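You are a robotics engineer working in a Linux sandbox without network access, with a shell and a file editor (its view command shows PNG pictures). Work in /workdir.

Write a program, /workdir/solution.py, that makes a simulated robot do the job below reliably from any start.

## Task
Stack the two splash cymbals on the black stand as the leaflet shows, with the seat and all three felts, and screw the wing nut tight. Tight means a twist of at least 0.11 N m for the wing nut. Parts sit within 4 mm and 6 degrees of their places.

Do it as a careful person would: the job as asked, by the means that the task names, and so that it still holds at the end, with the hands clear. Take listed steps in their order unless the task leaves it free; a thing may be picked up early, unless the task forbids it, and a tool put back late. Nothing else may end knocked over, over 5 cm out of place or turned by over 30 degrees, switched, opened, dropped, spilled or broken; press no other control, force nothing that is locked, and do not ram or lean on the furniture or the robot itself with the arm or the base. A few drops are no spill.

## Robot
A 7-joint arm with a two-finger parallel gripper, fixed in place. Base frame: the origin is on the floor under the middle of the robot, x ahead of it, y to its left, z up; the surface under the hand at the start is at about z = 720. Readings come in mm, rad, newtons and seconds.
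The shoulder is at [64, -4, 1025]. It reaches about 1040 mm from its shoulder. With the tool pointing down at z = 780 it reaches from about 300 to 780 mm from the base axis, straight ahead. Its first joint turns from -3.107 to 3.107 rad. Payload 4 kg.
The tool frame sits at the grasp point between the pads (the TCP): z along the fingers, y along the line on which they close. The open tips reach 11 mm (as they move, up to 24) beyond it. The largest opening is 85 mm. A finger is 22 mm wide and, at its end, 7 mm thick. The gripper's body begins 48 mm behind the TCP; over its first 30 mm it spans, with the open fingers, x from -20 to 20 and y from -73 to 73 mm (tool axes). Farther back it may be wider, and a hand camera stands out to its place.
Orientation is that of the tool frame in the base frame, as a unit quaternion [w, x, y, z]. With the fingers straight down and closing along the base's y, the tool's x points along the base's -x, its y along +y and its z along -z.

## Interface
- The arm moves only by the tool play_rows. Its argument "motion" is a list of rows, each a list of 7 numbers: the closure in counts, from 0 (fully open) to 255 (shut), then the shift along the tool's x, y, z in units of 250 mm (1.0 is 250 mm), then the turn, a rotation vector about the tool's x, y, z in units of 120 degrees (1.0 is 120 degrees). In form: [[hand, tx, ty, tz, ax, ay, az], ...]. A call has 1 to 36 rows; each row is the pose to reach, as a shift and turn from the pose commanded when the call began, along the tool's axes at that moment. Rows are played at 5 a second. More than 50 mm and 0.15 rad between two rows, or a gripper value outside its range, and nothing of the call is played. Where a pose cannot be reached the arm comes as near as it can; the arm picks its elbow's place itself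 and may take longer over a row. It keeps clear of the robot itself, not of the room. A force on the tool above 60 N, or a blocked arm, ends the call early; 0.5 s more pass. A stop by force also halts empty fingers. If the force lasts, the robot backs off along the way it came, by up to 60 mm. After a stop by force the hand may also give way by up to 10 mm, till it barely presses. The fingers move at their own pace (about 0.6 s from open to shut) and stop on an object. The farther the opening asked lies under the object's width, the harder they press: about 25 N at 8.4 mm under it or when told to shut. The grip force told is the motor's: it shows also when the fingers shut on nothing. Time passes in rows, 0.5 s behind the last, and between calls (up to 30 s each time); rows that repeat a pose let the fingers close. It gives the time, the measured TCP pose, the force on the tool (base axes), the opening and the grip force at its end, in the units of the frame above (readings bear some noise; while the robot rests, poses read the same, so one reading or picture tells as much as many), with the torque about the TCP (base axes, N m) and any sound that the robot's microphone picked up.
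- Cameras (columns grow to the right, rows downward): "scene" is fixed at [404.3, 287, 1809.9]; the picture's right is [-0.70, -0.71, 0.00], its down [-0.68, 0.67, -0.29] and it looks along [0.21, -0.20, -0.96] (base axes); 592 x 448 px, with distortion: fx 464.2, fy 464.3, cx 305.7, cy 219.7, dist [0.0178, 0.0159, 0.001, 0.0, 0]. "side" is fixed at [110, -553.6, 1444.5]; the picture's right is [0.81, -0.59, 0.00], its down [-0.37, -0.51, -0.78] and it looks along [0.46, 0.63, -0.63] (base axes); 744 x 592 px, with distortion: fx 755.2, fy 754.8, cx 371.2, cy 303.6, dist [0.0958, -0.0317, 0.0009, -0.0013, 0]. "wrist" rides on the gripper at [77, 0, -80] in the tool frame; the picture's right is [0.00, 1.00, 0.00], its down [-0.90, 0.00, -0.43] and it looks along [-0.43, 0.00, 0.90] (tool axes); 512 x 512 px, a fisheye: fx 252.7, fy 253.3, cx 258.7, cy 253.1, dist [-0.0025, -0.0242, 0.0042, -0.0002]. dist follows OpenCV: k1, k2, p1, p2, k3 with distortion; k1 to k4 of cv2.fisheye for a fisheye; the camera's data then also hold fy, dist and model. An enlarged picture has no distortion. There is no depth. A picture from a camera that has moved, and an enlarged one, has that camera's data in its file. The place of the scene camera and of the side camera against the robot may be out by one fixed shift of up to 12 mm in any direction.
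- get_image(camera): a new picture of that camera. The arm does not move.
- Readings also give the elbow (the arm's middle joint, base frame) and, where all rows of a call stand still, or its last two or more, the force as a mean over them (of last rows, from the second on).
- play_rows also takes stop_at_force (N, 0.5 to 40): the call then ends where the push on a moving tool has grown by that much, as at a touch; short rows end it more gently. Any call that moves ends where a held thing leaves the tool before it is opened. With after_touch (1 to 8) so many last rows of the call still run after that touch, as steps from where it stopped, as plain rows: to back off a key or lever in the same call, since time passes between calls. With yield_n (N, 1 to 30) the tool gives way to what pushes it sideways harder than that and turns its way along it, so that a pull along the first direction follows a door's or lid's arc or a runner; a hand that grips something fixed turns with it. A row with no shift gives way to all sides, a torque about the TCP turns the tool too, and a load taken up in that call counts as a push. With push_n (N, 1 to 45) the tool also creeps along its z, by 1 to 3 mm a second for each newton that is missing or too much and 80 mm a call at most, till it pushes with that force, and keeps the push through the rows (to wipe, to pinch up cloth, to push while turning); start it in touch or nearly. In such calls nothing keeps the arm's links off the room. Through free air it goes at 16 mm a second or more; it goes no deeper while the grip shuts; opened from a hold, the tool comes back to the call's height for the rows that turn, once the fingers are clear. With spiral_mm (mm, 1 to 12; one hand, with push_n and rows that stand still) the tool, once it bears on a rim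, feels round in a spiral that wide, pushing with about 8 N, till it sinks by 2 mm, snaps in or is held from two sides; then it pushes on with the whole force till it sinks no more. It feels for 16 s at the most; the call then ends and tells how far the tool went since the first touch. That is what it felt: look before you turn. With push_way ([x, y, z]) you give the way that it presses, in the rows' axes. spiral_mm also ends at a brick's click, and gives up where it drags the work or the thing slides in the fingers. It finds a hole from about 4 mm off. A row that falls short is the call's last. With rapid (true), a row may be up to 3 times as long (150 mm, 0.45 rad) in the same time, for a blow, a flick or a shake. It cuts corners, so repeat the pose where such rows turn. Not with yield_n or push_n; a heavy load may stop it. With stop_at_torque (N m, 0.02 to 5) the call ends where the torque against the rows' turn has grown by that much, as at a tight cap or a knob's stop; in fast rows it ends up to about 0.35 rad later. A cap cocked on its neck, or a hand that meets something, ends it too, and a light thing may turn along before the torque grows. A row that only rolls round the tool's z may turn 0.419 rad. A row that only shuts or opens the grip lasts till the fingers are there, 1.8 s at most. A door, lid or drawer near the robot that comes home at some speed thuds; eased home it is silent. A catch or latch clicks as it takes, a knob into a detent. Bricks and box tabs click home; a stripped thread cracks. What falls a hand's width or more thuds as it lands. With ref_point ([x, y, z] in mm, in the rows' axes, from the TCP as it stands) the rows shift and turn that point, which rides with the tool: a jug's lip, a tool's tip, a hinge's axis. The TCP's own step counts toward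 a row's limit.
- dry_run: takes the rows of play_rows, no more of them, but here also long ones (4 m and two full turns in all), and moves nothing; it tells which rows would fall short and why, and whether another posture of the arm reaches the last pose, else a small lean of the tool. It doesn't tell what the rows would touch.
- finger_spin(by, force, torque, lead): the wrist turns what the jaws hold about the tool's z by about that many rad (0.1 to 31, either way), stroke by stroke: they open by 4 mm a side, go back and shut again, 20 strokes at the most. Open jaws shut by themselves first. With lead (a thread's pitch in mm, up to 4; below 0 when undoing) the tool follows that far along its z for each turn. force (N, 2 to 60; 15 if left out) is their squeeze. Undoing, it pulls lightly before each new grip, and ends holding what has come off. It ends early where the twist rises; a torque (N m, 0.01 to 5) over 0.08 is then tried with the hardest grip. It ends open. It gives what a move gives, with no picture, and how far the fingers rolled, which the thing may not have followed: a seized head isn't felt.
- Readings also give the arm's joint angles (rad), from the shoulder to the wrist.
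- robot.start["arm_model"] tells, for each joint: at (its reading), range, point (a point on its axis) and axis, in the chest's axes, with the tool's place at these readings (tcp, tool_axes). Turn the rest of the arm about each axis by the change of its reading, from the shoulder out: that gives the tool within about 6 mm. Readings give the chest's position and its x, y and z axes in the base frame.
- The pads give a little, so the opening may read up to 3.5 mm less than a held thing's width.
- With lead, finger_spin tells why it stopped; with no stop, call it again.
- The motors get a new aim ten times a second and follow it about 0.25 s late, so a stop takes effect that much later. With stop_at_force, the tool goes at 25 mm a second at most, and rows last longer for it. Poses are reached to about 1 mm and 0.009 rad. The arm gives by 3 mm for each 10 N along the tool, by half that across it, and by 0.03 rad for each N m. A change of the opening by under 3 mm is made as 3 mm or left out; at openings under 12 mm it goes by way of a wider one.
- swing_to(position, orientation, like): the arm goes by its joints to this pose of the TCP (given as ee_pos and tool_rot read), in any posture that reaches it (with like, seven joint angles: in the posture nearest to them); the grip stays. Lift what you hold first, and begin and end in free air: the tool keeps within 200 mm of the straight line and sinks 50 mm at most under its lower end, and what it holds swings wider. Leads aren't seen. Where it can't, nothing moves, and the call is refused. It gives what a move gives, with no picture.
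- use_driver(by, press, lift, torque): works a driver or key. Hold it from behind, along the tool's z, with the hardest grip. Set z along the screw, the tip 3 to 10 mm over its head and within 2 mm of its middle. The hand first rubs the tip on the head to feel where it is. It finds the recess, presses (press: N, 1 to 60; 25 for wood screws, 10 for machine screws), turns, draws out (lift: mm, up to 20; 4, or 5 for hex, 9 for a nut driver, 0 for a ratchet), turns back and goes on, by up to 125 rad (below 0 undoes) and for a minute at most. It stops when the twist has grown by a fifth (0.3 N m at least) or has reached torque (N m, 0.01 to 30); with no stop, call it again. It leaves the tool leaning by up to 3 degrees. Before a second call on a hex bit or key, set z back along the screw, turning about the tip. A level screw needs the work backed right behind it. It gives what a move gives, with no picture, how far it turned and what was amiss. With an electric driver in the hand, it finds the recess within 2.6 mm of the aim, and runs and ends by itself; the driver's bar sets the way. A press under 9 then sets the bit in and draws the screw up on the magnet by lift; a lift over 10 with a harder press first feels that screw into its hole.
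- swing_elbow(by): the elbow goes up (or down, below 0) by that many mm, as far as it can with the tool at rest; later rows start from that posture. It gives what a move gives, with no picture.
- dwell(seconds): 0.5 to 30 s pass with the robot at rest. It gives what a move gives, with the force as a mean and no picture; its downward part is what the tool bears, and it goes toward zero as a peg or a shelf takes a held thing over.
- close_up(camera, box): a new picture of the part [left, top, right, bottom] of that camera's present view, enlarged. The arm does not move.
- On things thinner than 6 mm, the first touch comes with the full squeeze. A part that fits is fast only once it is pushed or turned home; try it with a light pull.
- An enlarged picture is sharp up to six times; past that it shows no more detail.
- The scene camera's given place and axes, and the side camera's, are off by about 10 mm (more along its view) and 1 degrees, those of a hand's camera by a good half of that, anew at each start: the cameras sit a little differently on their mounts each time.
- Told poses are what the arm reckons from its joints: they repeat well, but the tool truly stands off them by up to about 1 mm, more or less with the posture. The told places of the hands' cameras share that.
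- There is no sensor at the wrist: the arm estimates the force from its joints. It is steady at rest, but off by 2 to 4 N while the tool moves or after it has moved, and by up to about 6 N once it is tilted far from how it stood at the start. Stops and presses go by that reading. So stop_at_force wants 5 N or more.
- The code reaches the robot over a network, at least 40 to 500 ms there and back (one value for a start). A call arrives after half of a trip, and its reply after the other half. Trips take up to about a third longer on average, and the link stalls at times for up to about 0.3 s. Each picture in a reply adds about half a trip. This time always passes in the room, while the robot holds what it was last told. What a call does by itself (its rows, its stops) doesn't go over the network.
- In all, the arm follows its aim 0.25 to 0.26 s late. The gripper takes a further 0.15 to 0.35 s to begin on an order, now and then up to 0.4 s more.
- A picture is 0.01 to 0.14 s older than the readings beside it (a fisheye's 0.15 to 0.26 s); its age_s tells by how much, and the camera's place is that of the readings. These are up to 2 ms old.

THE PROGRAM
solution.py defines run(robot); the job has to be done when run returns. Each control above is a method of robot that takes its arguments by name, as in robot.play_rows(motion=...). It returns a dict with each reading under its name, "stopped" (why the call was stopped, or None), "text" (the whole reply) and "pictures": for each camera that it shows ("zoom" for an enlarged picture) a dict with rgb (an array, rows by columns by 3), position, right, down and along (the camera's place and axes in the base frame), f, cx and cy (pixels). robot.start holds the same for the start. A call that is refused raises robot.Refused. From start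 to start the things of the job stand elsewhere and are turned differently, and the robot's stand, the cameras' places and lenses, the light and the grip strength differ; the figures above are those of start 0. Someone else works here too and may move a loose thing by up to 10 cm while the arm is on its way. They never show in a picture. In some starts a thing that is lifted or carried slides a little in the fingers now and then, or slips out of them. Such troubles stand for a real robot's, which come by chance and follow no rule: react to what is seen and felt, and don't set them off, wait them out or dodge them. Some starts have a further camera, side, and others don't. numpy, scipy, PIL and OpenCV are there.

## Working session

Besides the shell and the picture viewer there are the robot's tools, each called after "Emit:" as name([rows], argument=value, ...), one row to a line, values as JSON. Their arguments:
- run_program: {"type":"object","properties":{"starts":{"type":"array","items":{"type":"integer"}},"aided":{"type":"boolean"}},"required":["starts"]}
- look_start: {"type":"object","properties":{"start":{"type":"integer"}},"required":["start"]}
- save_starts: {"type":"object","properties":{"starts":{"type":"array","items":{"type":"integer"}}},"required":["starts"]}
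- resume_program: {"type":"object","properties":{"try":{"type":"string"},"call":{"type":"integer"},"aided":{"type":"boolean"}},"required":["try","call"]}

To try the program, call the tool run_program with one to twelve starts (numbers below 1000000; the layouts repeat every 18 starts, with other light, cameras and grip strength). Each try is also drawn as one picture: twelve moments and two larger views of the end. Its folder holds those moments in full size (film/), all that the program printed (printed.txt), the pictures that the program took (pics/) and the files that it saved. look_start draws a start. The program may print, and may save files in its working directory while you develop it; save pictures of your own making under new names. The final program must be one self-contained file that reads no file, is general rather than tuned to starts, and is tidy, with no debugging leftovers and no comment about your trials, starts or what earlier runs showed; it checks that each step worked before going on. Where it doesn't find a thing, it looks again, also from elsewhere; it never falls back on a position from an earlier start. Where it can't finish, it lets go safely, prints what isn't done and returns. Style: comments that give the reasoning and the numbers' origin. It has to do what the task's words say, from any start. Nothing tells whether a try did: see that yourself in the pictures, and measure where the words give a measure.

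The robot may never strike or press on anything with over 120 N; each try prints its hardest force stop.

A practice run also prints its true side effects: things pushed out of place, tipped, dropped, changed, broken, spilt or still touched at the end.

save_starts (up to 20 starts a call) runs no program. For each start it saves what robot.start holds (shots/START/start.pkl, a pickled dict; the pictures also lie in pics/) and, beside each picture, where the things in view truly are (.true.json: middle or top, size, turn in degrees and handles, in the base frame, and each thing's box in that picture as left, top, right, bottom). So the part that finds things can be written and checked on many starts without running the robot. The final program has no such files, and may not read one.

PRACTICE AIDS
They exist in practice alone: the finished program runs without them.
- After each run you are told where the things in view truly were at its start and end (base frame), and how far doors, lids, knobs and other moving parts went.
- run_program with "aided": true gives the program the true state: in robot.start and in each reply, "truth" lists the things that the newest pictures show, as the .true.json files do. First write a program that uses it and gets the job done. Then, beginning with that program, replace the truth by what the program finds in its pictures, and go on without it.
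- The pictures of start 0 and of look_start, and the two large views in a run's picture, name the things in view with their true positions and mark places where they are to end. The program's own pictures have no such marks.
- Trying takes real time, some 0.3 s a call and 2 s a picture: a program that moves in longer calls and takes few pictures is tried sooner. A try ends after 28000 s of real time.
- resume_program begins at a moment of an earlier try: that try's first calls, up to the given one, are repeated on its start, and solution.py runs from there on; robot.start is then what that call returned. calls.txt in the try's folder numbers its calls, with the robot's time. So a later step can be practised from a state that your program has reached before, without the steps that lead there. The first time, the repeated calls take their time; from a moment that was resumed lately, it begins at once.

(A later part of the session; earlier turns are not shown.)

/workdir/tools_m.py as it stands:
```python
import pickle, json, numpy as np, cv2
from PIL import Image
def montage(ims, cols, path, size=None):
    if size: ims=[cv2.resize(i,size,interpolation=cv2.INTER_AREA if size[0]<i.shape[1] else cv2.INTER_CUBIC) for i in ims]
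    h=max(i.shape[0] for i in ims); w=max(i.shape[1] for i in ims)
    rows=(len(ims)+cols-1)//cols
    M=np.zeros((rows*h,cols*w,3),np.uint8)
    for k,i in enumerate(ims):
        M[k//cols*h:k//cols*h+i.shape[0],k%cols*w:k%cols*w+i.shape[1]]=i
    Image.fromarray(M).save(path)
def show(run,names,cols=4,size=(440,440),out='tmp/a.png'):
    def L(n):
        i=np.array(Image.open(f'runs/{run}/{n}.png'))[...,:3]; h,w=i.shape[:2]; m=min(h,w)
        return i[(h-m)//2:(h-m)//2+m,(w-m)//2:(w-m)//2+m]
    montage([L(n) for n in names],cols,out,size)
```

```bash
cd /workdir && cat src/e_arm.py src/f_bench.py
```

```text
# ---------------------------------------------------------------- poses and reach

class Pose:
    """A place of the TCP and the tool's axes there."""

    def __init__(self, position, axes):
        self.position, self.axes = np.array(position, float), np.array(axes, float)

    def moved(self, shift):
        return Pose(self.position + shift, self.axes)

    def back(self, distance):
        return self.moved(-distance * self.axes[:, 2])

    def lifted(self, z):
        return Pose(at(self.position, z), self.axes)

    def rolled(self, degrees):
        return Pose(self.position, self.axes @ rot("z", degrees))

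    def outside(self, points):
        """Points of the tool frame, in the base frame."""
        return points @ self.axes.T + self.position

    def inside(self, points):
        return (points - self.position) @ self.axes

    def steps(self, goal, pace=40.0, turn=7.5):
        """Evenly spaced poses on the straight way to a goal, which is the last of them."""
        shift = goal.position - self.position
        spin = Rotation.from_matrix(self.axes.T @ goal.axes).as_rotvec()
        count = int(max(np.linalg.norm(shift) / pace, np.degrees(np.linalg.norm(spin)) / turn)) + 1
        shares = np.arange(1, count + 1)[:, None] / count
        return [Pose(self.position + k * shift, self.axes @ r) for k, r in zip(shares, rotvec(shares * spin))]


def from_above(yaw, lean=0.0, roll=180.0):
    """Fingers down, leaning toward yaw; with roll 180 the camera is on the side of yaw."""
    return rot("z", yaw) @ rot("y", 180 - lean) @ rot("z", roll)


def from_aside(yaw, pitch, flip):
    """Fingers toward yaw and pitched down, one above the other; flip 1 has the camera on the left."""
    return rot("z", yaw) @ rot("y", pitch) @ np.array([[0, 0, 1], [flip, 0, 0], [0, flip, 0]])


# The arm, after robot.start["arm_model"]: shoulder, link lengths, and joint ranges (rad) less
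# a margin.  The plans keep the elbow straight above the line from shoulder to wrist.
SHOULDER = np.array([60.0, 0.0, 1025.0])
UPPER_ARM, FOREARM, HAND = 420.8, 314.4, 309.5
JOINTS_FROM = np.array([-2.0, -1.5, -1.0, 0.3, -2.8, -1.92, -2.8])
JOINTS_TO = np.array([2.0, 2.0, 1.0, 2.44, 2.8, 1.92, 2.8])


def posture(poses):
    """Joint angles for each pose; the wrist bends down for grips from above, else up."""
    axes = np.array([p.axes for p in poses])
    wrist = np.array([p.position for p in poses]) - HAND * axes[:, :, 2] - SHOULDER
    swing = np.arctan2(wrist[:, 1], wrist[:, 0])
    cosine = ((wrist ** 2).sum(1) - UPPER_ARM ** 2 - FOREARM ** 2) / (2 * UPPER_ARM * FOREARM)
    elbow = np.arccos(np.clip(cosine, -1, 1))
    lift = (np.arctan2(np.hypot(wrist[:, 0], wrist[:, 1]), wrist[:, 2])
            - np.arctan2(FOREARM * np.sin(elbow), UPPER_ARM + FOREARM * np.cos(elbow)))
    forearm = Rotation.from_euler("ZY", np.column_stack([swing, lift + elbow])).as_matrix()
    rest = forearm.transpose(0, 2, 1) @ axes
    bend = np.where(axes[:, 2, 2] < -0.5, 1.0, -1.0)
    return np.column_stack([
        swing, lift, 0 * lift, elbow, -np.arctan2(bend * rest[:, 1, 2], bend * rest[:, 0, 2]),
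        bend * np.arccos(np.clip(rest[:, 2, 2], -1, 1)),
        np.arctan2(bend * rest[:, 2, 1], bend * rest[:, 2, 0])])


def joint_margin(poses):
    """How far (rad) the joints stay inside their ranges at these poses; below 0 they don't."""
    joints = posture(poses)
    return float(np.minimum(joints - JOINTS_FROM, JOINTS_TO - joints).min())


def swing_path(start, goal):
    """The poses that the tool passes when the joints turn evenly from one pose to another."""
    path = []
    for q in np.linspace(*posture([start, goal]), 14):
        upper, fore = (Rotation.from_euler("ZY", [q[0], a]).as_matrix() for a in (q[1], q[1] + q[3]))
        axes = fore @ Rotation.from_euler("ZYZ", [-q[4], q[5], np.pi - q[6]]).as_matrix()
        path.append(Pose(SHOULDER + UPPER_ARM * upper[:, 2] + FOREARM * fore[:, 2] + HAND * axes[:, 2], axes))
    return path


def tip_reach(opening):
    """How far the finger tips stand beyond the TCP: 24 when shut, 11 when wide open."""
    return 24.0 - 13.0 * (opening / 85.0) ** 3


def hand_points(opening):
    """Points on the hand's surface in the tool frame, from the task's text and pictures of it."""
    half, tip, knuckle = opening / 2, tip_reach(opening), min(62 + 0.17 * opening, 73)
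    outline = np.array([(11, half, tip - 37), (11, half, tip), (11, half + 7, tip), (11, half + 12.5, tip - 7),
                        (11, half + 12.5, tip - 37), (14, min(half + 32, 73), tip - 51), (20, knuckle, -62),
                        (20, knuckle, -80), (30, 40, -100)])
    edge = np.concatenate([np.linspace(a, b, 5) for a, b in zip(outline, outline[1:])])
    points = [edge * (x, y, 1) for x in (-1, -0.33, 0.33, 1) for y in (-1, 1)]
    boxes = (((-20, -37, -60), (20, 37, -48)), ((40, -15, -117), (98, 15, -84)),     # palm, camera
             ((-54, -17, -121), (-34, 17, -84)), ((20, -45, -165), (80, 45, -138)))  # plug, wrist module
    for low, high in boxes:
        points.append(np.stack(np.meshgrid(*np.linspace(low, high, 4).T), -1).reshape(-1, 3))
    points += [ring_points(Fit([0, 0, z]), 46, 0, 12)[0] for z in range(-350, -90, 25)]
    return np.concatenate(points)


def part_points(part, fit):
    return np.concatenate([ring_points(fit, radius, height, 12 if radius < 30 else 36)[0]
                           for radius, *heights in part.solids for height in heights])


# ---------------------------------------------------------------- the robot

class Arm:
    """Motion in absolute poses, on top of the robot's relative rows."""

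    def __init__(self, robot):
        self.robot = robot
        self.opening = 85.0
        self.read(robot.start)

    def read(self, reply):
        w, x, y, z = reply["tool_rot"]
        self.reply = reply
        self.pose = self.aim = Pose(reply["ee_pos"], Rotation.from_quat([x, y, z, w]).as_matrix())

    def play(self, poses, openings=None, **limits):
        """Pass through poses, a row each.  Tells whether a touch that was asked for stopped it."""
        openings = np.broadcast_to(self.opening if openings is None else openings, len(poses))
        for first in range(0, len(poses), 36):
            batch, start = poses[first:first + 36], self.aim
            rows = [[255 * (1 - opening / 85), *start.inside(pose.position) / 250,
                     *Rotation.from_matrix(start.axes.T @ pose.axes).as_rotvec(degrees=True) / 120]
                    for pose, opening in zip(batch, openings[first:])]
            self.opening = float(openings[first + len(batch) - 1])
            self.read(self.robot.play_rows(motion=np.round(rows, 5).tolist(), **limits))
            if self.reply["stopped"]:
                if limits:
                    return True
                raise Trouble(f"the arm stopped: {self.reply['stopped']}")
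            if "push_n" in limits:
                continue
            miss = self.pose.position - batch[-1].position
            if np.linalg.norm(miss) > 8:
                raise Trouble("the arm fell short of its pose")
            # Rows count from the commanded pose, which readings show only through a scatter.
            twist = Rotation.from_matrix(batch[-1].axes.T @ self.pose.axes).as_rotvec()
            self.aim = Pose(batch[-1].position + 0.25 * miss, batch[-1].axes @ rotvec(0.25 * twist))
        return False

    def move(self, *goals, pace=40.0, opening=None):
        """Go through free air; a last row at rest lets the arm settle for a picture."""
        path = [self.aim]
        for goal in goals:
            path += path[-1].steps(goal, pace)
        self.play(path[1:] + path[-1:], opening)

    def feel(self, goal, force=6.0, pace=5.0):
        """Go slowly; tells whether something was met on the way."""
        return self.play(self.aim.steps(goal, pace), stop_at_force=force)

    def grip(self, opening):
        self.play([self.aim] * 4, opening)

    def swing(self, goal):
        x, y, z, w = Rotation.from_matrix(goal.axes).as_quat().tolist()
        self.read(self.robot.swing_to(position=goal.position.tolist(), orientation=[w, x, y, z],
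                                      like=posture([goal])[0].tolist()))
        if self.reply["stopped"]:
            raise Trouble(f"the arm stopped: {self.reply['stopped']}")

    @property
    def width(self):
        return self.reply["gripper_width"]

    @property
    def twist(self):
        """Torque against a clockwise turn (N m); it bears an offset, so only its changes count."""
        return self.reply["torque"][2]


class Eyes:
    """Pictures from the hand camera and the scene camera, with their corrections."""

    def __init__(self, robot, arm):
        self.robot, self.arm, self.home = robot, arm, arm.pose
        self.mount = {"wrist": np.zeros(6), "scene": np.zeros(6)}

    def wide(self, camera="wrist"):
        return View(self.robot.get_image(camera=camera)["pictures"][camera], self.mount[camera])

    def close(self, spots, radius, camera="wrist"):
        """An enlarged picture that takes in everything within a radius of some spots."""
        lens = View(self.robot.start["pictures"][camera], self.mount[camera])
        points = np.concatenate([ring_points(Fit(spot), radius, 0, 16)[0] for spot in np.atleast_2d(spots)])
        if camera == "wrist":
            points = self.home.outside(self.arm.pose.inside(points))
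        pixels = lens.project(points)
        size = np.array(lens.colours.shape[1::-1])
        half = np.maximum(np.ptp(pixels, axis=0) / 2, size / 14)     # sharp up to six times
        middle = np.clip((pixels.max(0) + pixels.min(0)) / 2, size / 14, size * 13 / 14)
        box = np.r_[np.maximum(middle - half, 0), np.minimum(middle + half, size)]
        reply = self.robot.close_up(camera=camera, box=[int(round(v)) for v in box])
        return View(reply["pictures"]["zoom"], self.mount[camera])


# ---------------------------------------------------------------- what stands where

@dataclass(eq=False)
class Thing:
    part: Part
    fit: Fit
    wings: float = 0.0          # the nut's direction


def cylinders(part, foot):
    return [(foot[0], foot[1], radius, foot[2] + low, foot[2] + high) for radius, low, high in part.solids]


class Bench:
    """The things on the table, as last seen."""

    MAP_STEP = 2.0
    LEAFLET_TOP = TABLE + 275.0

    def __init__(self, eyes):
        self.eyes = eyes
        self.stand = None       # place of the rod
        self.stack = []         # the parts that are on it
        self.things = []        # the parts that are not, the cymbals on their rests included
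        self.rests = {}
        self.points = grid(*WORK, self.MAP_STEP)
        self.seen = np.zeros(self.points.shape[:2], bool)
        self.bare = np.zeros_like(self.seen)
        self.to_wall = np.full(self.seen.shape, 500, np.float32)
        self.to_edge = np.full(self.seen.shape, 500, np.float32)

    def every(self, part):
        return [thing for thing in self.things if thing.part is part]

    def level(self, count=None):
        """Height of the foot of the part that follows so many on the stack; by default, of the next."""
        return TABLE + STAND.rise + sum(part.rise for part in self.stack[:count])

    def solids(self, without=None):
        found = [c for rest in self.rests.values() for c in cylinders(REST, rest)]
        found += [c for thing in self.things if thing is not without for c in cylinders(thing.part, thing.fit.foot)]
        if self.stand is not None:
            found += cylinders(STAND, self.stand)
            found += [c for k, part in enumerate(self.stack) for c in cylinders(part, at(self.stand, self.level(k)))]
        return np.reshape(found, (-1, 5))

    def lookup(self, chart, points):
        cells = (points[..., 1::-1] - self.points[0, 0, 1::-1]) / self.MAP_STEP
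        return sample(chart, cells.reshape(1, -1, 2))[0]

    def room(self, poses, body, without=None):
        """The least distance between points that ride with the tool and anything on the table."""
        points = np.concatenate([pose.outside(body) for pose in poses])
        if points[:, 2].min() < TABLE + 1:
            return -99.0
        points = points[points[:, 2] < self.LEAFLET_TOP][:32000]
        if not len(points):
            return 99.0
        least = min(99.0, float(self.lookup(self.to_wall, points).min()))
        points = points[points[:, 2] < ROD_TOP + 40]
        for x, y, radius, low, high in self.solids(without) if len(points) else ():
            beside = np.hypot(points[:, 0] - x, points[:, 1] - y) - radius
            least = min(least, np.maximum(beside, np.abs(points[:, 2] - (low + high) / 2) - (high - low) / 2).min())
        return float(least)

    def covered(self, view, margin):
        """Which table points the known things and the hand hide from a camera."""
        cover = np.zeros(self.seen.shape, np.uint8)
        spots = [(at((x, y), z), radius) for x, y, radius, low, high in self.solids()
                 for z in np.linspace(low, high, int((high - low) / 8) + 2)]
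        if view.picture.get("model") == "fisheye":
            fingers = hand_points(self.eyes.arm.opening)
            spots += [(point, 2.0) for point in self.eyes.arm.pose.outside(fingers[fingers[:, 2] > -30])]
        for spot, radius in spots:
            scale = (view.position[2] - TABLE) / max(view.position[2] - spot[2], 20)
            cell = (view.position + scale * (spot - view.position) - self.points[0, 0]) / self.MAP_STEP
            cv2.circle(cover, (int(cell[1]), int(cell[0])), int((scale * radius + margin) / self.MAP_STEP), 1, -1)
        return cover > 0

    def update(self, view):
        """Take in a wide picture: follow the things that have moved and add those that are new."""
        colours, inside = view.plan(self.points)
        bare = bare_table(colours, inside, self.MAP_STEP)
        share = cv2.blur(bare.astype(np.float32), (11, 11))
        self.things = [thing for thing in self.things
                       if self.lookup(share, self.shown_at(view, thing.fit.point(10)))[0] < 0.8]
        self.find_stand(view)
        for cymbal in (LARGE, SMALL):
            if cymbal not in self.stack:
                self.find_cymbal(view, cymbal)
        self.chart(view, bare, inside)
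        self.find_felts(view)
        self.find_grey_parts(view, colours, bare, inside)

    @staticmethod
    def shown_at(view, point):
        """The table point that lies behind a point, seen from a camera."""
        return view.position + (point - view.position) * (view.position[2] - TABLE) / (view.position[2] - point[2])

    def outlines(self, view, ring, z, count):
        scores, points = ring_scores(view, [ring], at(WORK[0], z), WORK[1], 3.0)
        return [(Fit(place), score) for place, score in peaks(scores, points, count, 15)]

    def find_stand(self, view):
        """By its dark base, or by the large cymbal once that covers it."""
        part, z = (LARGE, self.level(ORDER.index(LARGE))) if LARGE in self.stack else (STAND, TABLE)
        for fit, score in self.outlines(view, part.rings[0], z, 6):
            darker = np.mean(ring_tone(view, fit, 85, 0) - ring_tone(view, fit, 55, 12))
            if score < 0.35 or (part is STAND and darker < 0.2):
                continue
            fit = find(self.eyes.close(fit.point(part.rings[0][1]), part.radius + 15), part.rings[:1], fit, 6)
            if fit.support > 0.45:
                self.stand = at(fit.foot, TABLE)
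                return

    def find_cymbal(self, view, part):
        for fit, score in self.outlines(view, part.rings[0], TABLE + REST.rise, 1):
            red, _, blue = ring_tone(view, fit, 0.7 * part.radius, -15)
            fit = fit_rings([view], part.rings[:1], fit, 4.0)
            if score > 0.55 and red - blue > 0.1:
                self.things = [thing for thing in self.things if thing.part is not part] + [Thing(part, fit)]
                self.rests[part] = at(fit.foot, TABLE)

    def chart(self, view, bare, inside):
        """What is neither bare table nor a known thing, and is large, counts as tall: the leaflet."""
        self.seen |= inside & ~self.covered(view, 10)
        self.bare |= cv2.morphologyEx(bare.astype(np.uint8), cv2.MORPH_OPEN, disc(4)) > 0
        _, labels, sizes, _ = cv2.connectedComponentsWithStats(self.bare.astype(np.uint8))
        top = np.argwhere(labels == 1 + sizes[1:, cv2.CC_STAT_AREA].argmax())[:, ::-1]
        table = np.zeros(self.seen.shape, np.uint8)
        cv2.fillConvexPoly(table, cv2.boxPoints(cv2.minAreaRect(top.astype(np.float32))).astype(np.int32), 1)
        self.to_edge = cv2.distanceTransform(table, cv2.DIST_L2, 5) * self.MAP_STEP
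        other = (self.seen & ~self.bare & (self.to_edge > 20)).astype(np.uint8)
        walls = cv2.dilate(cv2.erode(other, disc(35 / self.MAP_STEP)), disc(52 / self.MAP_STEP)) & other
        self.to_wall = np.minimum(cv2.distanceTransform(1 - walls, cv2.DIST_L2, 5) * self.MAP_STEP, 500)

    def is_open_table(self, place):
        return self.lookup(self.to_wall, place)[0] > 5 and self.lookup(self.to_edge, place)[0] > 10

    def note(self, thing):
        self.things = [old for old in self.things if old.part is not thing.part
                       or (thing.part is FELT and gap(old.fit.foot, thing.fit.foot) > 30)] + [thing]

    def find_felts(self, view):
        scores, points = ring_scores(view, FELT.rings, *WORK, 1.5)
        stacked = [at(self.stand, self.level(k) + 10) for k in range(len(self.stack)) if self.stand is not None]
        for place, score in peaks(scores, points, 6, 25):
            fit = Fit(place)
            on_stack = any(gap(self.shown_at(view, spot), self.shown_at(view, fit.point(10))) < 25 for spot in stacked)
            if score > 0.6 and is_red(view, fit) and self.is_open_table(place) and not on_stack:
                self.note(Thing(FELT, fit_rings([view], FELT.rings, fit)))

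    def find_grey_parts(self, view, colours, bare, inside):
        """The seat and the nut are too small for a wide picture: enlarge each unexplained speck."""
        missing = [part for part in (SEAT, NUT) if part not in self.stack and not self.every(part)]
        shade = tone(colours)
        sharp = np.linalg.norm(blur(shade, 0.7) - blur(shade, 3.0), axis=-1)
        open_table = inside & ~self.covered(view, 8) & (self.to_wall > 8) & (self.to_edge > 15)
        specks = blur(sharp * (open_table & ~bare), 5.0)
        for place, strength in peaks(specks, self.points, 6, 45):
            if not missing or strength < 0.015:
                break
            close = self.eyes.close(place, 50)
            fits = [Thing(part, find(close, part.rings, Fit(place), 30)) for part in missing]
            best = max(fits, key=lambda thing: thing.fit.support)
            if best.fit.support > 0.55 and not is_red(close, best.fit):
                best.wings = wing_bearing(close, best.fit)
                self.note(best)
                missing.remove(best.part)

    def free_spot(self, near):
        """The closest place with room all round for the hand, in easy reach."""
        points = self.points[::5, ::5].reshape(-1, 3)
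        space = np.minimum(self.lookup(self.to_wall, points), self.lookup(self.to_edge, points) + 30)
        for x, y, radius, _, _ in [*self.solids(), *cylinders(LARGE, self.stand)]:
            space = np.minimum(space, np.hypot(points[:, 0] - x, points[:, 1] - y) - radius)
        reach = np.linalg.norm(points[:, :2] - SHOULDER[:2], axis=1)
        cost = np.linalg.norm(points - near, axis=1) - 20 * np.minimum(space, 75)
        return points[np.where((reach > 360) & (reach < 640), cost, np.inf).argmin()]
```

```bash
cd /workdir && cat src/g_job.py; cat dev_tail.py mk.sh lg.sh
```

```text
# ---------------------------------------------------------------- the job

TRAVEL = ROD_TOP + 65.0         # a TCP height at which a held seat still passes over the rod
# From the first pose the hand camera looks straight down on the whole table; the next two
# are a half turn apart, which shows how the camera is mounted.  The rest look behind things.
OVERLOOK = Pose([400, 0, 1060], from_above(0, 25))
MOUNT_LOOKS = (Pose([520, -60, 940], from_above(90)), Pose([520, 60, 940], from_above(-90)))
FAR_LOOKS = (Pose([660, -180, 1020], from_above(-15, 25)), Pose([620, 220, 1020], from_above(20, 25)),
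             Pose([360, -200, 1000], from_above(-35, 15)), Pose([360, 200, 1000], from_above(35, 15)))
BOW = 7.3                       # slope of a cymbal near its rim


@dataclass
class Grip:
    thing: Thing
    pose: Pose
    lean: float
    room: float


def way_up(pose):
    """How far back along the fingers the travelling height lies."""
    return (TRAVEL - pose.position[2]) / -pose.axes[2, 2]


def plan_grip(bench, thing):
    """The most upright grip on a small part that leaves room for the hand, or None."""
    part = thing.part
    hand, tight = hand_points(part.opening), []
    # The nut's wings have to stay between the jaws; they have 36 degrees of play there.
    yaws = ([(thing.wings + off + half, off) for off in (0, -12, 12, -24, 24) for half in (0, 180)]
            if part is NUT else [(yaw, 0) for yaw in range(0, 360, 10)])
    for lean in (0, 15, 25, 35, 45, 52):
        # The grip's middle lies 6 mm up the pads; a leaning finger's corner reaches lower.
        height = part.tips + 11 * np.sin(np.radians(lean)) + 6 * np.cos(np.radians(lean))
        options = []
        for (yaw, off), roll in product(yaws, (180, 0) if lean else (180,)):
            pose = Pose(thing.fit.point(height), from_above(yaw, lean, roll)).back(tip_reach(part.width) - 6)
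            path = [pose.back(d) for d in np.linspace(0, way_up(pose), 14)]
            if joint_margin(path) > 0:
                carried = part_points(part, Fit(pose.inside(thing.fit.foot), pose.axes[2]))
                room = min(bench.room(path, hand, thing), bench.room(path[1:], carried, thing) + 3)
                merit = min(room, 15) - abs(posture([pose])[0, 6]) - abs(off) / 8
                options.append((merit, Grip(thing, pose, lean, room)))
        roomy = [option for option in options if option[1].room > 7]
        if roomy:
            return max(roomy, key=lambda option: option[0])[1]
        tight += [grip for _, grip in options if grip.room > 2.5]
    return max(tight, key=lambda grip: grip.room - grip.lean / 15, default=None)


class Job:
    def __init__(self, robot):
        self.robot = robot
        self.arm = Arm(robot)
        self.eyes = Eyes(robot, self.arm)
        self.bench = Bench(self.eyes)
        self.load = None        # the thing in the jaws, with its fit in the tool frame

    # ------------------------------------------------------------ getting about

    def body(self, opening=None):
        points = hand_points(self.arm.opening if opening is None else opening)
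        return np.concatenate([points, part_points(self.load.part, self.load.fit)]) if self.load else points

    def held(self):
        """The load's fit in the base frame."""
        return Fit(self.arm.pose.outside(self.load.fit.foot), self.arm.pose.axes @ self.load.fit.axis)

    def hold(self, part, fit):
        pose = self.arm.pose
        self.load = Thing(part, Fit(pose.inside(fit.foot), fit.axis @ pose.axes))

    def travel(self, goal, opening=None):
        """Go to a pose above the things, by a detour where the straight way is blocked."""
        start, body = self.arm.aim, self.body(opening)
        needed = min(15, self.bench.room([start], body) - 2, self.bench.room([goal], body) - 2)
        way = start.steps(goal, 10, 2)
        middle = way[len(way) // 2]
        detours = [[middle.moved([-pull, 0, rise]).rolled(roll)] for pull in (0, 70, 140, 210)
                   for rise in (0, 70) for roll in (0, 180)]
        for stops in [[]] + detours:
            path = [start]
            for stop in stops + [goal]:
                path += path[-1].steps(stop, 25, 12)
            if joint_margin(path) > min(0, joint_margin([start])) - 0.05 and self.bench.room(path, body) > needed:
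                return self.arm.move(*stops, goal, opening=opening)
        raise Trouble("no free way for the hand")

    def overlook(self):
        if self.arm.pose.axes[2, 2] > -0.5:
            self.arm.swing(OVERLOOK)
        self.travel(OVERLOOK, 85)
        self.bench.update(self.eyes.wide())

    def prepare(self):
        """Look the table over and learn how the hand camera is mounted."""
        self.arm.swing(OVERLOOK)
        views = [self.eyes.wide()]
        self.bench.update(views[0])
        for pose in MOUNT_LOOKS:
            self.travel(pose)
            views.append(self.eyes.wide())
        self.eyes.mount["wrist"] = calibrate([view.picture for view in views])[0]
        self.bench = Bench(self.eyes)
        self.bench.update(View(views[-1].picture, self.eyes.mount["wrist"]))
        self.overlook()

    def lacking(self):
        counts = {part: ORDER.count(part) - self.bench.stack.count(part) for part in ORDER}
        missing = [part for part, count in counts.items() if len(self.bench.every(part)) < count]
        return missing + [STAND] * (self.bench.stand is None)

    def search(self):
        """Look from other places for as long as something is not found."""
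        looks = list(FAR_LOOKS) if self.lacking() else []
        while looks and self.lacking():
            self.travel(looks.pop(0))
            self.bench.update(self.eyes.wide())

    # ------------------------------------------------------------ the small parts

    def sight(self, thing, search):
        """Find a small part afresh near where it was."""
        view = self.eyes.close(thing.fit.point(15), thing.part.radius + search + 8)
        fit = find(view, thing.part.rings, thing.fit, search)
        if fit.support < 0.45 or is_red(view, fit) != (thing.part is FELT):
            self.bench.things.remove(thing)
            raise Trouble(f"the {thing.part.name} is no longer where it was")
        shift, thing.fit = fit.foot - thing.fit.foot, fit
        if thing.part is NUT:
            thing.wings = wing_bearing(view, fit)
        return shift

    def pick(self, grip):
        thing, pose, arm = grip.thing, grip.pose, self.arm
        part, wings = thing.part, thing.wings
        self.travel(pose.back(way_up(pose)), part.opening)
        arm.move(pose.back(55))
        shift = self.sight(thing, 14)
        if np.linalg.norm(shift) > 6 or abs(wrap(thing.wings - wings, 180)) > 14:
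            raise Trouble(f"the {part.name} has moved")
        pose = pose.moved(shift)
        arm.move(pose.back(32))
        if arm.feel(pose, 8):
            raise Trouble(f"the fingers met something beside the {part.name}")
        if np.linalg.norm(self.sight(thing, 6)) > 3.5:
            raise Trouble(f"the {part.name} has moved")
        arm.grip(part.squeeze)
        if not part.width - 8 < arm.width < part.width + 3:
            raise Trouble(f"the jaws missed the {part.name}")
        self.bench.things.remove(thing)
        self.hold(part, thing.fit)
        self.load.fit.foot[1] = 0.0         # the jaws have centred it
        arm.move(pose.back(12), pose.back(way_up(pose)), pace=30)

    def holding_pose(self, foot, yaw):
        """The pose that has the load upright with its foot at a place, and the tool turned to a yaw."""
        axis = self.held().axis
        axes = rotvec(np.cross(axis, UP) / max(np.sinc(np.arccos(min(axis[2], 1)) / np.pi), 0.1)) @ self.arm.pose.axes
        axes = rot("z", yaw - bearing(np.cross(axes[:, 1], -UP))) @ axes
        return Pose(foot - axes @ self.load.fit.foot, axes)

    def plan_yaw(self, foot, rise, wrist=0.0):
        """The yaw with most room for bringing the load down to a place, near a wrist angle (rad)."""
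        body, options = hand_points(self.load.part.opening), []
        for yaw in range(0, 360, 10):
            pose = self.holding_pose(foot, yaw)
            path = [pose.moved(z * UP) for z in np.linspace(0, rise, 6)]
            if joint_margin(path) > 0:
                wide = body[body[:, 2] < -20]       # the finger tips are meant to come close
                options.append((min(self.bench.room(path, wide), 20) - 4 * abs(posture([pose])[0, 6] - wrist), yaw))
        if not options:
            raise Trouble("the place is out of reach")
        return max(options)[1]

    def put_down(self, near=None):
        """Stand the load on a free spot of the table."""
        part, arm = self.load.part, self.arm
        spot = self.bench.free_spot(at(arm.pose.position if near is None else near, TABLE))
        pose = self.holding_pose(spot, self.plan_yaw(spot, 150))
        self.travel(pose.lifted(TRAVEL))
        arm.move(pose.moved(15 * UP))
        arm.feel(pose.moved(0.3 * UP))
        self.let_go(part.opening)
        arm.move(arm.aim.lifted(TRAVEL))

    def let_go(self, opening):
        self.arm.grip(opening)
        self.load = None

    def take(self, part):
        """Get one such part into an upright grip; one that is hard to get at is first moved nearer."""
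        for _ in range(2):
            grips = [plan_grip(self.bench, thing) for thing in self.bench.every(part)]
            if not any(grips):
                raise Trouble(f"no {part.name} is in sight and in reach")
            # Taking the one closest to the robot first clears the way to the cymbals.
            grip = min(filter(None, grips), key=lambda grip: (grip.lean, grip.pose.position[0]))
            self.pick(grip)
            if grip.lean == 0:
                return
            self.put_down()
            self.overlook()
        raise Trouble(f"the {part.name} can't be taken upright")

    def gather(self):
        """Bring in the parts that would be hard to get at once the large cymbal overhangs the table."""
        for _ in range(3):
            later = copy(self.bench)
            later.stack = list(ORDER[:-1])
            later.things = [thing for thing in later.things if thing.part is not LARGE]
            awkward = [thing for thing in later.every(FELT) + later.every(NUT)
                       if gap(thing.fit.foot, later.stand) < 260
                       for grip in [plan_grip(later, thing)] if not grip or grip.lean or grip.room < 10]
            grip = next(filter(None, (plan_grip(self.bench, thing) for thing in awkward)), None)
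            if not grip:
                return
            self.pick(grip)
            self.put_down()
            self.overlook()

    def find_rod(self, view, search=6.0, part=None):
        """The rod's tip, found by way of the uppermost part or of one that should lie on that."""
        stack = self.bench.stack
        z = self.bench.level() if part else self.bench.level(len(stack) - 1) if stack else TABLE
        part = part or (stack[-1] if stack else STAND)
        below = find(view, part.rings, Fit(at(self.bench.stand, z)), search, tilt=2.0 if stack else 0.01)
        return find(view, ROD_TIP, Fit(at(below.foot, ROD_TOP)), 2.0), below

    def line_up(self, yaw):
        """Hover over the rod and measure it and the load in one picture.  Gives the rod's tip."""
        part = self.load.part
        for _ in range(3):
            # With 50 mm between them the hand camera sees the tip past the load.
            self.travel(self.holding_pose(at(self.bench.stand, ROD_TOP + 50), yaw))
            expected = self.held()
            view = self.eyes.close([expected.point(part.solids[-1][2]), expected.foot,
                                    at(self.bench.stand, self.bench.level())], 25)
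            tip, below = self.find_rod(view)
            if tip.support < 0.4 or below.support < 0.25:
                raise Trouble("the rod is not where it was")
            self.bench.stand = at(tip.foot, TABLE)
            fit = find(view, part.rings, expected, 6, height=1.0, tilt=4.0)
            if fit.support < 0.35:
                raise Trouble(f"the {part.name} is not in the fingers as it was")
            self.hold(part, fit)
            if fit.tilt < 3:
                return tip.foot
        raise Trouble(f"the {part.name} won't stay upright")

    def thread(self, part):
        """Put the held seat, felt or nut over the rod."""
        arm, level = self.arm, self.bench.level()
        # The nut starts with the wrist wound back, so that it gets most of a turn in one go.
        yaw = self.plan_yaw(at(self.bench.stand, level), ROD_TOP + 50 - level, 2.6 if part is NUT else 0.0)
        tip = self.line_up(yaw)
        over = Pose(tip - arm.pose.axes @ self.load.fit.foot, arm.pose.axes) if self.held().tilt < 1.5 \
            else self.holding_pose(tip, yaw)
        arm.move(over.moved(5 * UP))
        # The nut's thread stops it 5.5 mm down the rod.
        depth = 8.0 if part is NUT else ROD_TOP - level - 0.5
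        touched = arm.feel(over.moved(-depth * UP))
        if touched and self.held().foot[2] > ROD_TOP - 3:
            arm.play([arm.aim] * 2, push_n=8, spiral_mm=4)
            if self.held().foot[2] > ROD_TOP - 3.5:
                raise Trouble(f"the {part.name} does not go onto the rod")
            if part is not NUT:
                arm.feel(arm.aim.moved((level + 0.5 - self.held().foot[2]) * UP))
        if part is NUT:
            self.turn(self.held().foot, np.degrees(posture([arm.aim])[0, 6] + 2.6), push_n=5)
        self.let_go(60 if part is NUT else part.opening)
        arm.move(arm.aim.lifted(TRAVEL))

    # ------------------------------------------------------------ the cymbals

    @staticmethod
    def pinch(part, foot, yaw, tilt, flip):
        """The pose that holds a cymbal by its rim, the near side raised by a tilt, and the cymbal's fit."""
        lean = rot("z", yaw) @ rot("y", tilt)
        rim = foot + lean @ [-part.radius, 0, part.rings[0][1] - 0.5]
        # The pads reach 19 mm in from the rim.
        return Pose(rim, from_aside(yaw, tilt - BOW, flip)).back(tip_reach(0) - 19), Fit(foot, lean[:, 2])

    def plan_cymbal(self, thing):
        """From which side to take a cymbal and from which to lay it on, as (take, its fit, lay, opening).

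        The rim is too close to the table for a level hand, so the jaws close with the hand a
        little high: the lower finger tips the cymbal about the far edge of its rest's column."""
        part, bench = thing.part, self.bench
        tilt, laying = (12.0, 8.0) if part is LARGE else (15.0, 9.5)
        takes, lays = [], []
        for yaw in range(-100, 101, 5):
            for flip in (1, -1):
                pivot = thing.fit.foot + 16 * rot("z", yaw)[:, 0]
                foot = pivot - 16 * (rot("z", yaw) @ rot("y", tilt))[:, 0]
                pose, fit = self.pinch(part, foot, yaw, tilt, flip)
                opening = 2 * (pose.position[2] - thing.fit.point(part.rings[0][1])[2] + 6.5)
< truncated lines 300-313 >
... 40 * min(margin, 0.25), room, yaw, flip, lay))
        pairs = [(take[0] + lay[0] - 0.05 * abs(take[2] - lay[2]), take, lay)
                 for take in takes for lay in lays if take[3] == lay[3] and min(take[1], lay[1]) > 6]
        for _, take, lay in sorted(pairs, key=lambda pair: -pair[0])[:40]:
            swings = (swing_path(OVERLOOK, take[4].back(45).lifted(1000))
                      + swing_path(lay[4].back(45).lifted(1000), OVERLOOK))
            carry = take[4].lifted(940).steps(lay[4].lifted(930))
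            if bench.room(swings, hand_points(85)) > 10 and joint_margin(carry) > -0.05:
                return take[4], take[5], lay[4], take[6]
        return None

    def aim_scene_camera(self):
        """Correct the scene camera so that it sees the rod's tip where the hand camera did."""
        self.eyes.mount["scene"] = np.zeros(6)
        view = self.eyes.close(at(self.bench.stand, self.bench.level()), 70, "scene")
        tip, below = self.find_rod(view, 45)
        if below.support < 0.4:
            raise Trouble("the stand is not where it was")
        seen = tip if tip.support > 0.4 else below
        self.eyes.mount["scene"][:3] = at(self.bench.stand - seen.foot, 0) @ view.axes

    def see_cymbal(self, part, guess, search, **freedom):
        """The scene camera has a cymbal in full view; the hand camera sees a held one edge-on."""
        view = self.eyes.close(guess.point(-15), part.radius + search + 8, "scene")
        return find(view, part.rings, guess, search, **freedom)

    def carry_cymbal(self, part):
        arm, bench = self.arm, self.bench
        if not bench.every(part):
            raise Trouble(f"the {part.name} is not on its rest")
        self.travel(OVERLOOK)
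        thing = bench.every(part)[0]
        thing.fit = find(self.eyes.close(thing.fit.point(-15), part.radius + 15), part.rings, thing.fit, 6, tilt=2.0)
        plan = self.plan_cymbal(thing)
        if not plan:
            raise Trouble(f"no room to take the {part.name}")
        take, fit, lay, opening = plan
        arm.swing(take.back(45).lifted(1000))
        self.aim_scene_camera()
        before = self.see_cymbal(part, thing.fit, 20)
        arm.move(take.back(45), opening=opening)
        if arm.feel(take, 8, 8):
            raise Trouble(f"the fingers met something at the {part.name}")
        if gap(self.see_cymbal(part, before, 10).foot, before.foot) > 3:
            raise Trouble(f"the {part.name} has moved")
        arm.play([arm.aim] * 11, np.r_[np.linspace(opening, 0, 8), 0, 0, 0])
        if not 0.6 < arm.width < 5:
            raise Trouble(f"the jaws missed the {part.name}")
        bench.things.remove(thing)
        self.hold(part, fit)
        arm.move(take.moved(24 * UP), pace=6)
        arm.move(take.lifted(940), pace=20)
        self.travel(lay.lifted(930))

        pose = lay.moved((ROD_TOP + 10 - bench.level() - 4) * UP)
        arm.move(pose, pace=15)
        for height in (ROD_TOP - 12, bench.level() + 4):
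            for _ in range(3):
                self.eyes.close([self.held().foot], part.radius + 10)
                fit = self.see_cymbal(part, self.held(), 12)
                if fit.support < 0.4:
                    raise Trouble(f"the {part.name} is not in the fingers as it was")
                self.hold(part, fit)
                shift = at(bench.stand - fit.foot, 0)
                if np.linalg.norm(shift) < 1.2:
                    break
                arm.move(arm.aim.moved(shift), pace=5)
            arm.feel(arm.aim.moved(bench.stand - self.held().foot + (height - TABLE) * UP), 6, 4)
        self.let_go(14)
        arm.move(arm.aim.back(45), pace=6)
        arm.move(arm.aim.lifted(1000))

    # ------------------------------------------------------------ the wing nut

    def turn(self, centre, degrees, lead=0.0, **limits):
        """Turn the hand clockwise about the rod, 8 degrees a row."""
        start = self.arm.aim
        turns = np.linspace(0, degrees, int(abs(degrees) / 8) + 2)[1:]
        return self.arm.play([Pose(centre + rot("z", -a) @ (start.position - centre) - lead * a / 360 * UP,
                                   rot("z", -a) @ start.axes) for a in turns], **limits)

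    def find_nut(self, views):
        """The nut on the rod, at whichever height between its start and its seat it fits best."""
        heights = np.arange(self.bench.level(len(ORDER) - 1) - 1, ROD_TOP - 2, 2.0)
        fits = [fit_rings(views, NUT.rings, Fit(at(self.bench.stand, z)), 1.5, sideways=0.3, height=3.0)
                for z in heights]
        return max(fits, key=lambda fit: fit.support)

    def roll_to(self, yaw):
        """Roll the open hand by the way that keeps the wrist inside its range."""
        arm = self.arm
        ahead = bearing(self.bench.stand - SHOULDER)
        degrees = wrap(bearing(arm.aim.axes[:, 0]) - ahead) - wrap(yaw - ahead)
        start = arm.aim
        arm.play([start.rolled(a) for a in np.linspace(0, degrees, int(abs(degrees) / 22) + 2)[1:]])

    def screw_down(self):
        """Half turns with the jaws on the nut's body, till it no longer follows them.

        The pads slip on the round body at about 0.4 N m, well over the 0.11 asked for, and so
        they keep the last turn from straining the thread or dragging the stand round."""
        arm, bench = self.arm, self.bench
        seat = bench.level(len(ORDER) - 1)
        ahead = bearing(bench.stand - SHOULDER)

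        def over_nut(nut, yaw):
            return Pose(nut.point(NUT.tips + tip_reach(NUT.width)), from_above(yaw))

        def look():
            return self.eyes.close(at(bench.stand, seat + 15), 36)

        self.travel(Pose(at(bench.stand, TRAVEL), from_above(ahead - 90)), 60)
        nut = self.find_nut([look()])
        arm.move(over_nut(nut, ahead - 90).moved(25 * UP))
        arm.feel(over_nut(nut, ahead - 90))
        for _ in range(30):
            views = [look()]
            wings = wing_bearing(views[0], nut)
            # Start as far back as the wrist allows, with the wings between the jaws.
            yaw = ahead + wrap(wings - ahead - 60, 180) + 60
            self.roll_to(yaw)
            arm.move(over_nut(nut, yaw))
            views.append(look())
            nut = self.find_nut(views)
            if nut.support < 0.3:
                raise Trouble("the wing nut is not on the rod")
            bench.stand = at(nut.foot, TABLE)
            arm.move(over_nut(nut, yaw))
            arm.grip(0)
            if abs(arm.width - NUT.width) > 4:
                raise Trouble("the jaws missed the wing nut")
            stroke = wrap(yaw - ahead) + 90
            # A first small turn takes up the joints' friction, which would read as a twist.
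            self.turn(nut.foot, 8)
            stopped = self.turn(nut.foot, stroke - 8, PITCH, stop_at_torque=0.25)
            twist = arm.twist
            arm.grip(60)
            if stopped and twist - arm.twist > 0.18 and nut.foot[2] < seat + 2.5:
                arm.move(arm.aim.lifted(TRAVEL))
                return
        raise Trouble("the wing nut does not get tight")

    # ------------------------------------------------------------ the whole

    def is_on(self, part):
        """Whether the next part lies in its place, seen from the overlook."""
        bench = self.bench
        if bench.stand is None:
            return False
        view = self.eyes.close([at(bench.stand, bench.level()), at(bench.stand, ROD_TOP)], part.radius + 12)
        if part is NUT:
            return self.find_nut([view]).support > 0.45
        tip, fit = self.find_rod(view, part=part)
        return fit.support > 0.45 and fit.tilt < 5 and tip.support > 0.35 and gap(tip.foot, fit.foot) < 2.5

    def withdraw(self):
        """Get the hand out and up, with anything that it holds put down."""
        arm = self.arm
        if self.load and arm.width < max(self.load.part.squeeze + 0.3, 0.6):
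            self.load = None
        if arm.pose.axes[2, 2] > -0.5:
            self.let_go(max(arm.width + 12, arm.opening))
            arm.move(arm.aim.back(45), pace=8)
            arm.move(arm.aim.lifted(1000))
            return
        if not self.load:
            arm.grip(max(arm.opening, min(arm.width + 14, 85)))
        arm.move(arm.aim.back(max(way_up(arm.aim), 0)))
        if self.load:
            self.put_down()

    def add(self, part):
        for _ in range(6):
            try:
                self.search()
                if part is LARGE:
                    self.gather()
                if part in (LARGE, SMALL):
                    self.carry_cymbal(part)
                else:
                    self.take(part)
                    self.thread(part)
            except Trouble as trouble:
                print(f"{trouble}; looking again")
                self.withdraw()
            if self.arm.pose.axes[2, 2] > -0.5:
                self.arm.swing(OVERLOOK)
            self.travel(OVERLOOK, 85)
            done = self.is_on(part)
            if done:
                self.bench.stack.append(part)
            self.bench.update(self.eyes.wide())
            if done:
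                return
        raise Trouble(f"the {part.name} could not be put on")


def run(robot):
    job = Job(robot)
    try:
        job.prepare()
        for part in ORDER:
            job.add(part)
        job.screw_down()
        job.travel(OVERLOOK)
        print("The stack is complete and the wing nut is tight.")
    except (Trouble, robot.Refused) as trouble:
        left = [part.name for part in ORDER[len(job.bench.stack):]]
        print(f"Stopped: {trouble}.  Not on the stand: {', '.join(left) or 'nothing'}.  The wing nut is not tight.")
        job.withdraw()


# ================= development logging (not part of the program)
import sys as _sys, pickle as _pk, time as _tm, traceback as _tb
from PIL import Image as _Im
np.set_printoptions(precision=1, suppress=True, linewidth=200)
_L=open('log.txt','w'); _S={'truth':{}, 'n':0, 't':0, 'last':None, 'job':None}
def _log(*a): print('%6.1f'%_S['t'],*a,file=_L,flush=True)
def _who(k=2):
    f=_sys._getframe(k); out=[]
    while f and len(out)<3:
        n=f.f_code.co_name
        if n not in('play','read','<listcomp>','w','<lambda>','_wrap','call'): out.append(n)
        f=f.f_back
    return '<'.join(out)
def _truth(rep):
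    T=rep.get('truth')
    if not T: return
    seen=_S['truth']
    for t in T:
        if 'rest' in t['name']: continue
        key=(t['name'],tuple(t['centre']),t.get('tilt'))
        if key not in seen:
            seen[key]=1; _log('      TRUE',t['name'],t['centre'],'tilt',t.get('tilt'),'yaw',t.get('yaw'),t.get('foot_top_z'))
    _S['last']=T
class _Rob:
    def __init__(s,r): s._r=r; s.start=r.start; s.Refused=r.Refused; s.k=0
    def __getattr__(s,n):
        f=getattr(s._r,n)
        def call(**kw):
            s.k+=1
            try: rep=f(**kw)
            except s.Refused as e: _log('REFUSED',n,e); raise
            _S['t']=rep.get('t',_S['t'])
            if n in('get_image','close_up'):
                _S['pic']=s.k
                _log('#%d'%s.k,n,kw.get('camera'),kw.get('box',''),_who())
            else:
                ex={k:v for k,v in kw.items() if k not in('motion','position','orientation','like')}
                _log('#%d'%s.k,_who(),len(kw.get('motion',[])),ex or '','p',rep['ee_pos'],'F',rep['contact_force'],'Tz',rep['torque'][2],'w',rep['gripper_width'],rep['gripper_force'],'q3/7',rep['joint angles'][2],rep['joint angles'][6],('STOP '+rep['stopped']) if rep['stopped'] else '')
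                if any(w in rep['text'] for w in('thud','crack','click','sound','heard')) or 'spiral_mm' in kw: _log('      TEXT',rep['text'][-400:].replace('\n',' | '))
            _truth(rep)
            return rep
        return call
_find=find
def _save(view,rings,fit,tag):
    im=view.colours.astype(np.uint8).copy()
    for r,h,seen in rings:
        P,Sp=ring_points(fit,r,h,36)
        if seen!=WHOLE: P=P[(Sp*(view.position-P)).sum(1)>0]
        for u in view.project(P):
            if np.abs(u).max()<1e4: cv2.circle(im,(int(round(u[0])),int(round(u[1]))),1,(0,255,255),-1)
    _S['n']+=1; _Im.fromarray(im).save('f%03d_%s.jpg'%(_S['n'],tag),quality=85)
    _DATA.append(dict(n=_S['n'],pic=_S.get('pic'),tag=tag,rings=rings,foot=fit.foot,axis=fit.axis,support=fit.support,pos=view.position,axes=view.axes,truth=_S['last'],tool=(_S['job'].arm.pose.position,_S['job'].arm.pose.axes)))
_DATA=[]
def _name(rings):
    for p in (STAND,SEAT,FELT,NUT,LARGE,SMALL):
        if rings[0]==p.rings[0]: return p.name.split()[-1 if p is NUT else 0]
    return 'tip'
def find(view,rings,guess,search,**k):
    F=_find(view,rings,guess,search,**k); w=_who(); tag=_name(rings)
    _save(view,rings,F,w.split('<')[0]+'_'+tag); _DATA[-1].update(guess=(guess.foot,guess.axis),search=search,k=k)
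    _log('   FIND f%03d'%_S['n'],w,tag,F.foot,'d',F.foot-guess.foot,'tilt %.1f sup %.2f'%(F.tilt,F.support)); return F
def _wrap(cls,name,show):
    f=getattr(cls,name)
    def w(self,*a,**k):
        t0=_tm.process_time(); r=f(self,*a,**k); show(self,a,r,_tm.process_time()-t0); return r
    setattr(cls,name,w)
_wrap(Bench,'update',lambda s,a,r,dt:_log('   BENCH',s.stand,[(t.part.name.split()[0],t.fit.foot[:2].round().tolist(),t.wings) for t in s.things],'cpu %.1f'%dt))
_pg=plan_grip
def plan_grip(b,t):
    r=_pg(b,t); _log('   GRIP',t.part.name,t.fit.foot,r and (r.lean,round(r.room),posture([r.pose])[0])); return r
_wrap(Job,'plan_cymbal',lambda s,a,r,dt:_log('   CYMBAL',r and (bearing(r[0].axes[:,2]),bearing(r[2].axes[:,2]),r[3],posture([r[0],r[2]]).tolist()),'cpu %.1f'%dt))
_wrap(Job,'is_on',lambda s,a,r,dt:_log('   IS_ON',a[0].name,r))
def _fn(s,a,r,dt):
    _save(a[0][-1],NUT.rings,r,'nut'); _log('   NUT f%03d'%_S['n'],r.foot,'sup %.2f'%r.support,'wings',[wing_bearing(v,r) for v in a[0]])
_wrap(Job,'find_nut',_fn)
_init=Job.__init__
def _ji(s,r): _S['job']=s; _init(s,r)
Job.__init__=_ji
_print=print
def print(*a,**k):
    _print(*a,**k)
    if 'file' not in k: _log('PRINT',*a)
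_run=run
def run(robot):
    try: _run(_Rob(robot))
    except BaseException:
        _log(_tb.format_exc()); _print(_tb.format_exc()[-600:])
    finally:
        j=_S['job']; _log('MOUNT',j.eyes.mount); _pk.dump((_DATA,j.eyes.mount),open('data.pkl','wb'))
        b=j.bench; _Im.fromarray(np.stack([b.bare*120,(b.to_wall<1)*255,(b.to_edge>0)*90+b.seen*90],-1).astype(np.uint8)).save('map.png')
#!/bin/bash
cd /workdir; cat src/*.py > main.py
if [ "$1" = final ]; then cp main.py solution.py; else cat main.py dev_tail.py $1 > solution.py; fi
python3 -c "import ast;ast.parse(open('solution.py').read())" && wc -l solution.py
#!/bin/bash
# lg.sh run from to [pattern-to-drop]
awk -v a=$2 -v b=$3 '$1+0>=a && $1+0<=b' /workdir/runs/$1/log.txt | grep -v "close_up\|get_image" | grep -v "${4:-XXXX}" | sed 's/; the commanded pose is now the measured one//; s/, / /g; s/  */ /g; s/cymbal //g; s/splash //' | cut -c1-${W:-190}
```

```bash
cd /workdir && sed -n 296,318p src/g_job.py; cat devlib.py; ls runs | tail -30; ls runs/014_start36 | head -20; nproc; free -g
```

```text
                pivot = thing.fit.foot + 16 * rot("z", yaw)[:, 0]
                foot = pivot - 16 * (rot("z", yaw) @ rot("y", tilt))[:, 0]
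                pose, fit = self.pinch(part, foot, yaw, tilt, flip)
                opening = 2 * (pose.position[2] - thing.fit.point(part.rings[0][1])[2] + 6.5)
                path = [pose.back(45).lifted(z) for z in np.linspace(1000, pose.position[2] + 30, 6)]
                path += [pose.back(d) for d in (45, 30, 15, 0)] + [pose.lifted(z) for z in (850, 900, 940)]
                margin = joint_margin(path)
                if margin > 0:
                    room = bench.room(path, hand_points(opening), thing)
                    takes.append((min(room, 25) + 40 * min(margin, 0.25), room, yaw, flip, pose, fit, opening))
                lay = self.pinch(part, at(bench.stand, bench.level() + 4), yaw, laying, flip)[0]
                path = [lay.lifted(z) for z in (930, 890, 860)] + [lay, lay.back(22)]
                path += [lay.back(45).lifted(z) for z in np.linspace(lay.position[2], 1000, 5)]
                margin = joint_margin(path)
                if margin > 0:
                    hand = hand_points(14)
                    room = bench.room(path, hand[hand[:, 2] < -30], thing)
                    lays.append((min(room, 25) + 40 * min(margin, 0.25), room, yaw, flip, lay))
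        pairs = [(take[0] + lay[0] - 0.05 * abs(take[2] - lay[2]), take, lay)
                 for take in takes for lay in lays if take[3] == lay[3] and min(take[1], lay[1]) > 6]
        for _, take, lay in sorted(pairs, key=lambda pair: -pair[0])[:40]:
            swings = (swing_path(OVERLOOK, take[4].back(45).lifted(1000))
                      + swing_path(lay[4].back(45).lifted(1000), OVERLOOK))
import json, pickle, glob, numpy as np, cv2, sys, time
from PIL import Image
from tools_m import montage
np.set_printoptions(precision=2, suppress=True, linewidth=170)
def load(path):
    d=json.load(open(path+'.json')); d['rgb']=np.array(Image.open(path+'.png'))[...,:3]
    for k in ('position','right','down','along'): d[k]=np.array(d[k])
    return d
def build(*names):
    g={}
    files=sorted(glob.glob('/workdir/src/*.py'))
    exec(compile(''.join(open(f).read() for f in files),'main','exec'),g); return g
S13=[20,21,22,23,25,26,29,30,31,32,34,35]
def wrists(s): return [load(f[:-4]) for f in sorted(glob.glob(f'/workdir/runs/013_start{s}/pics/*_wrist.png'))]
def truth13(s): return pickle.load(open(f'/workdir/runs/013_start{s}/truth.pkl','rb'))
def overlay(g,view,items,scale=1,box=None):
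    im=cv2.resize(view.colours.astype(np.uint8),None,fx=scale,fy=scale,interpolation=cv2.INTER_CUBIC).copy()
    for rings,fit in items:
        for r,h,seen in rings:
            P,S=g['ring_points'](fit,r,h,48)
            f=(S*(view.position-P)).sum(1)
            if seen==g['NEAR']: P=P[f>0]
            if seen==g['FAR']: P=P[f<0]
            for u in (view.project(P)+.5)*scale-.5:
                if np.abs(u).max()<1e4: cv2.circle(im,(int(round(u[0])),int(round(u[1]))),1,(0,255,255),-1)
    return im
002_start0
003_start0
004_start0
005_start0
006_start0
007_start0
008_start0
009_start0
010_start0
011_start0
012_start0
013_start20
013_start21
013_start22
013_start23
013_start25
013_start26
013_start29
013_start30
013_start31
013_start32
013_start34
013_start35
014_start36
014_start38
014_start40
014_start43
calls.txt
data.pkl
f001_find_stand_stand.jpg
f002_find_stand_stand.jpg
f003_find_stand_stand.jpg
f004_find_grey_parts_seat.jpg
f005_find_grey_parts_nut.jpg
f006_find_grey_parts_seat.jpg
f007_find_grey_parts_seat.jpg
f008_find_grey_parts_seat.jpg
f009_find_grey_parts_seat.jpg
f010_find_grey_parts_seat.jpg
f011_find_stand_stand.jpg
f012_find_stand_stand.jpg
f013_find_grey_parts_seat.jpg
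f014_find_grey_parts_nut.jpg
f015_find_grey_parts_seat.jpg
f016_find_grey_parts_seat.jpg
f017_find_grey_parts_seat.jpg
f018_find_grey_parts_seat.jpg
2
               total        used        free      shared  buff/cache   available
Mem:               3           0           3           0           0           3
Swap:              0           0           0
```

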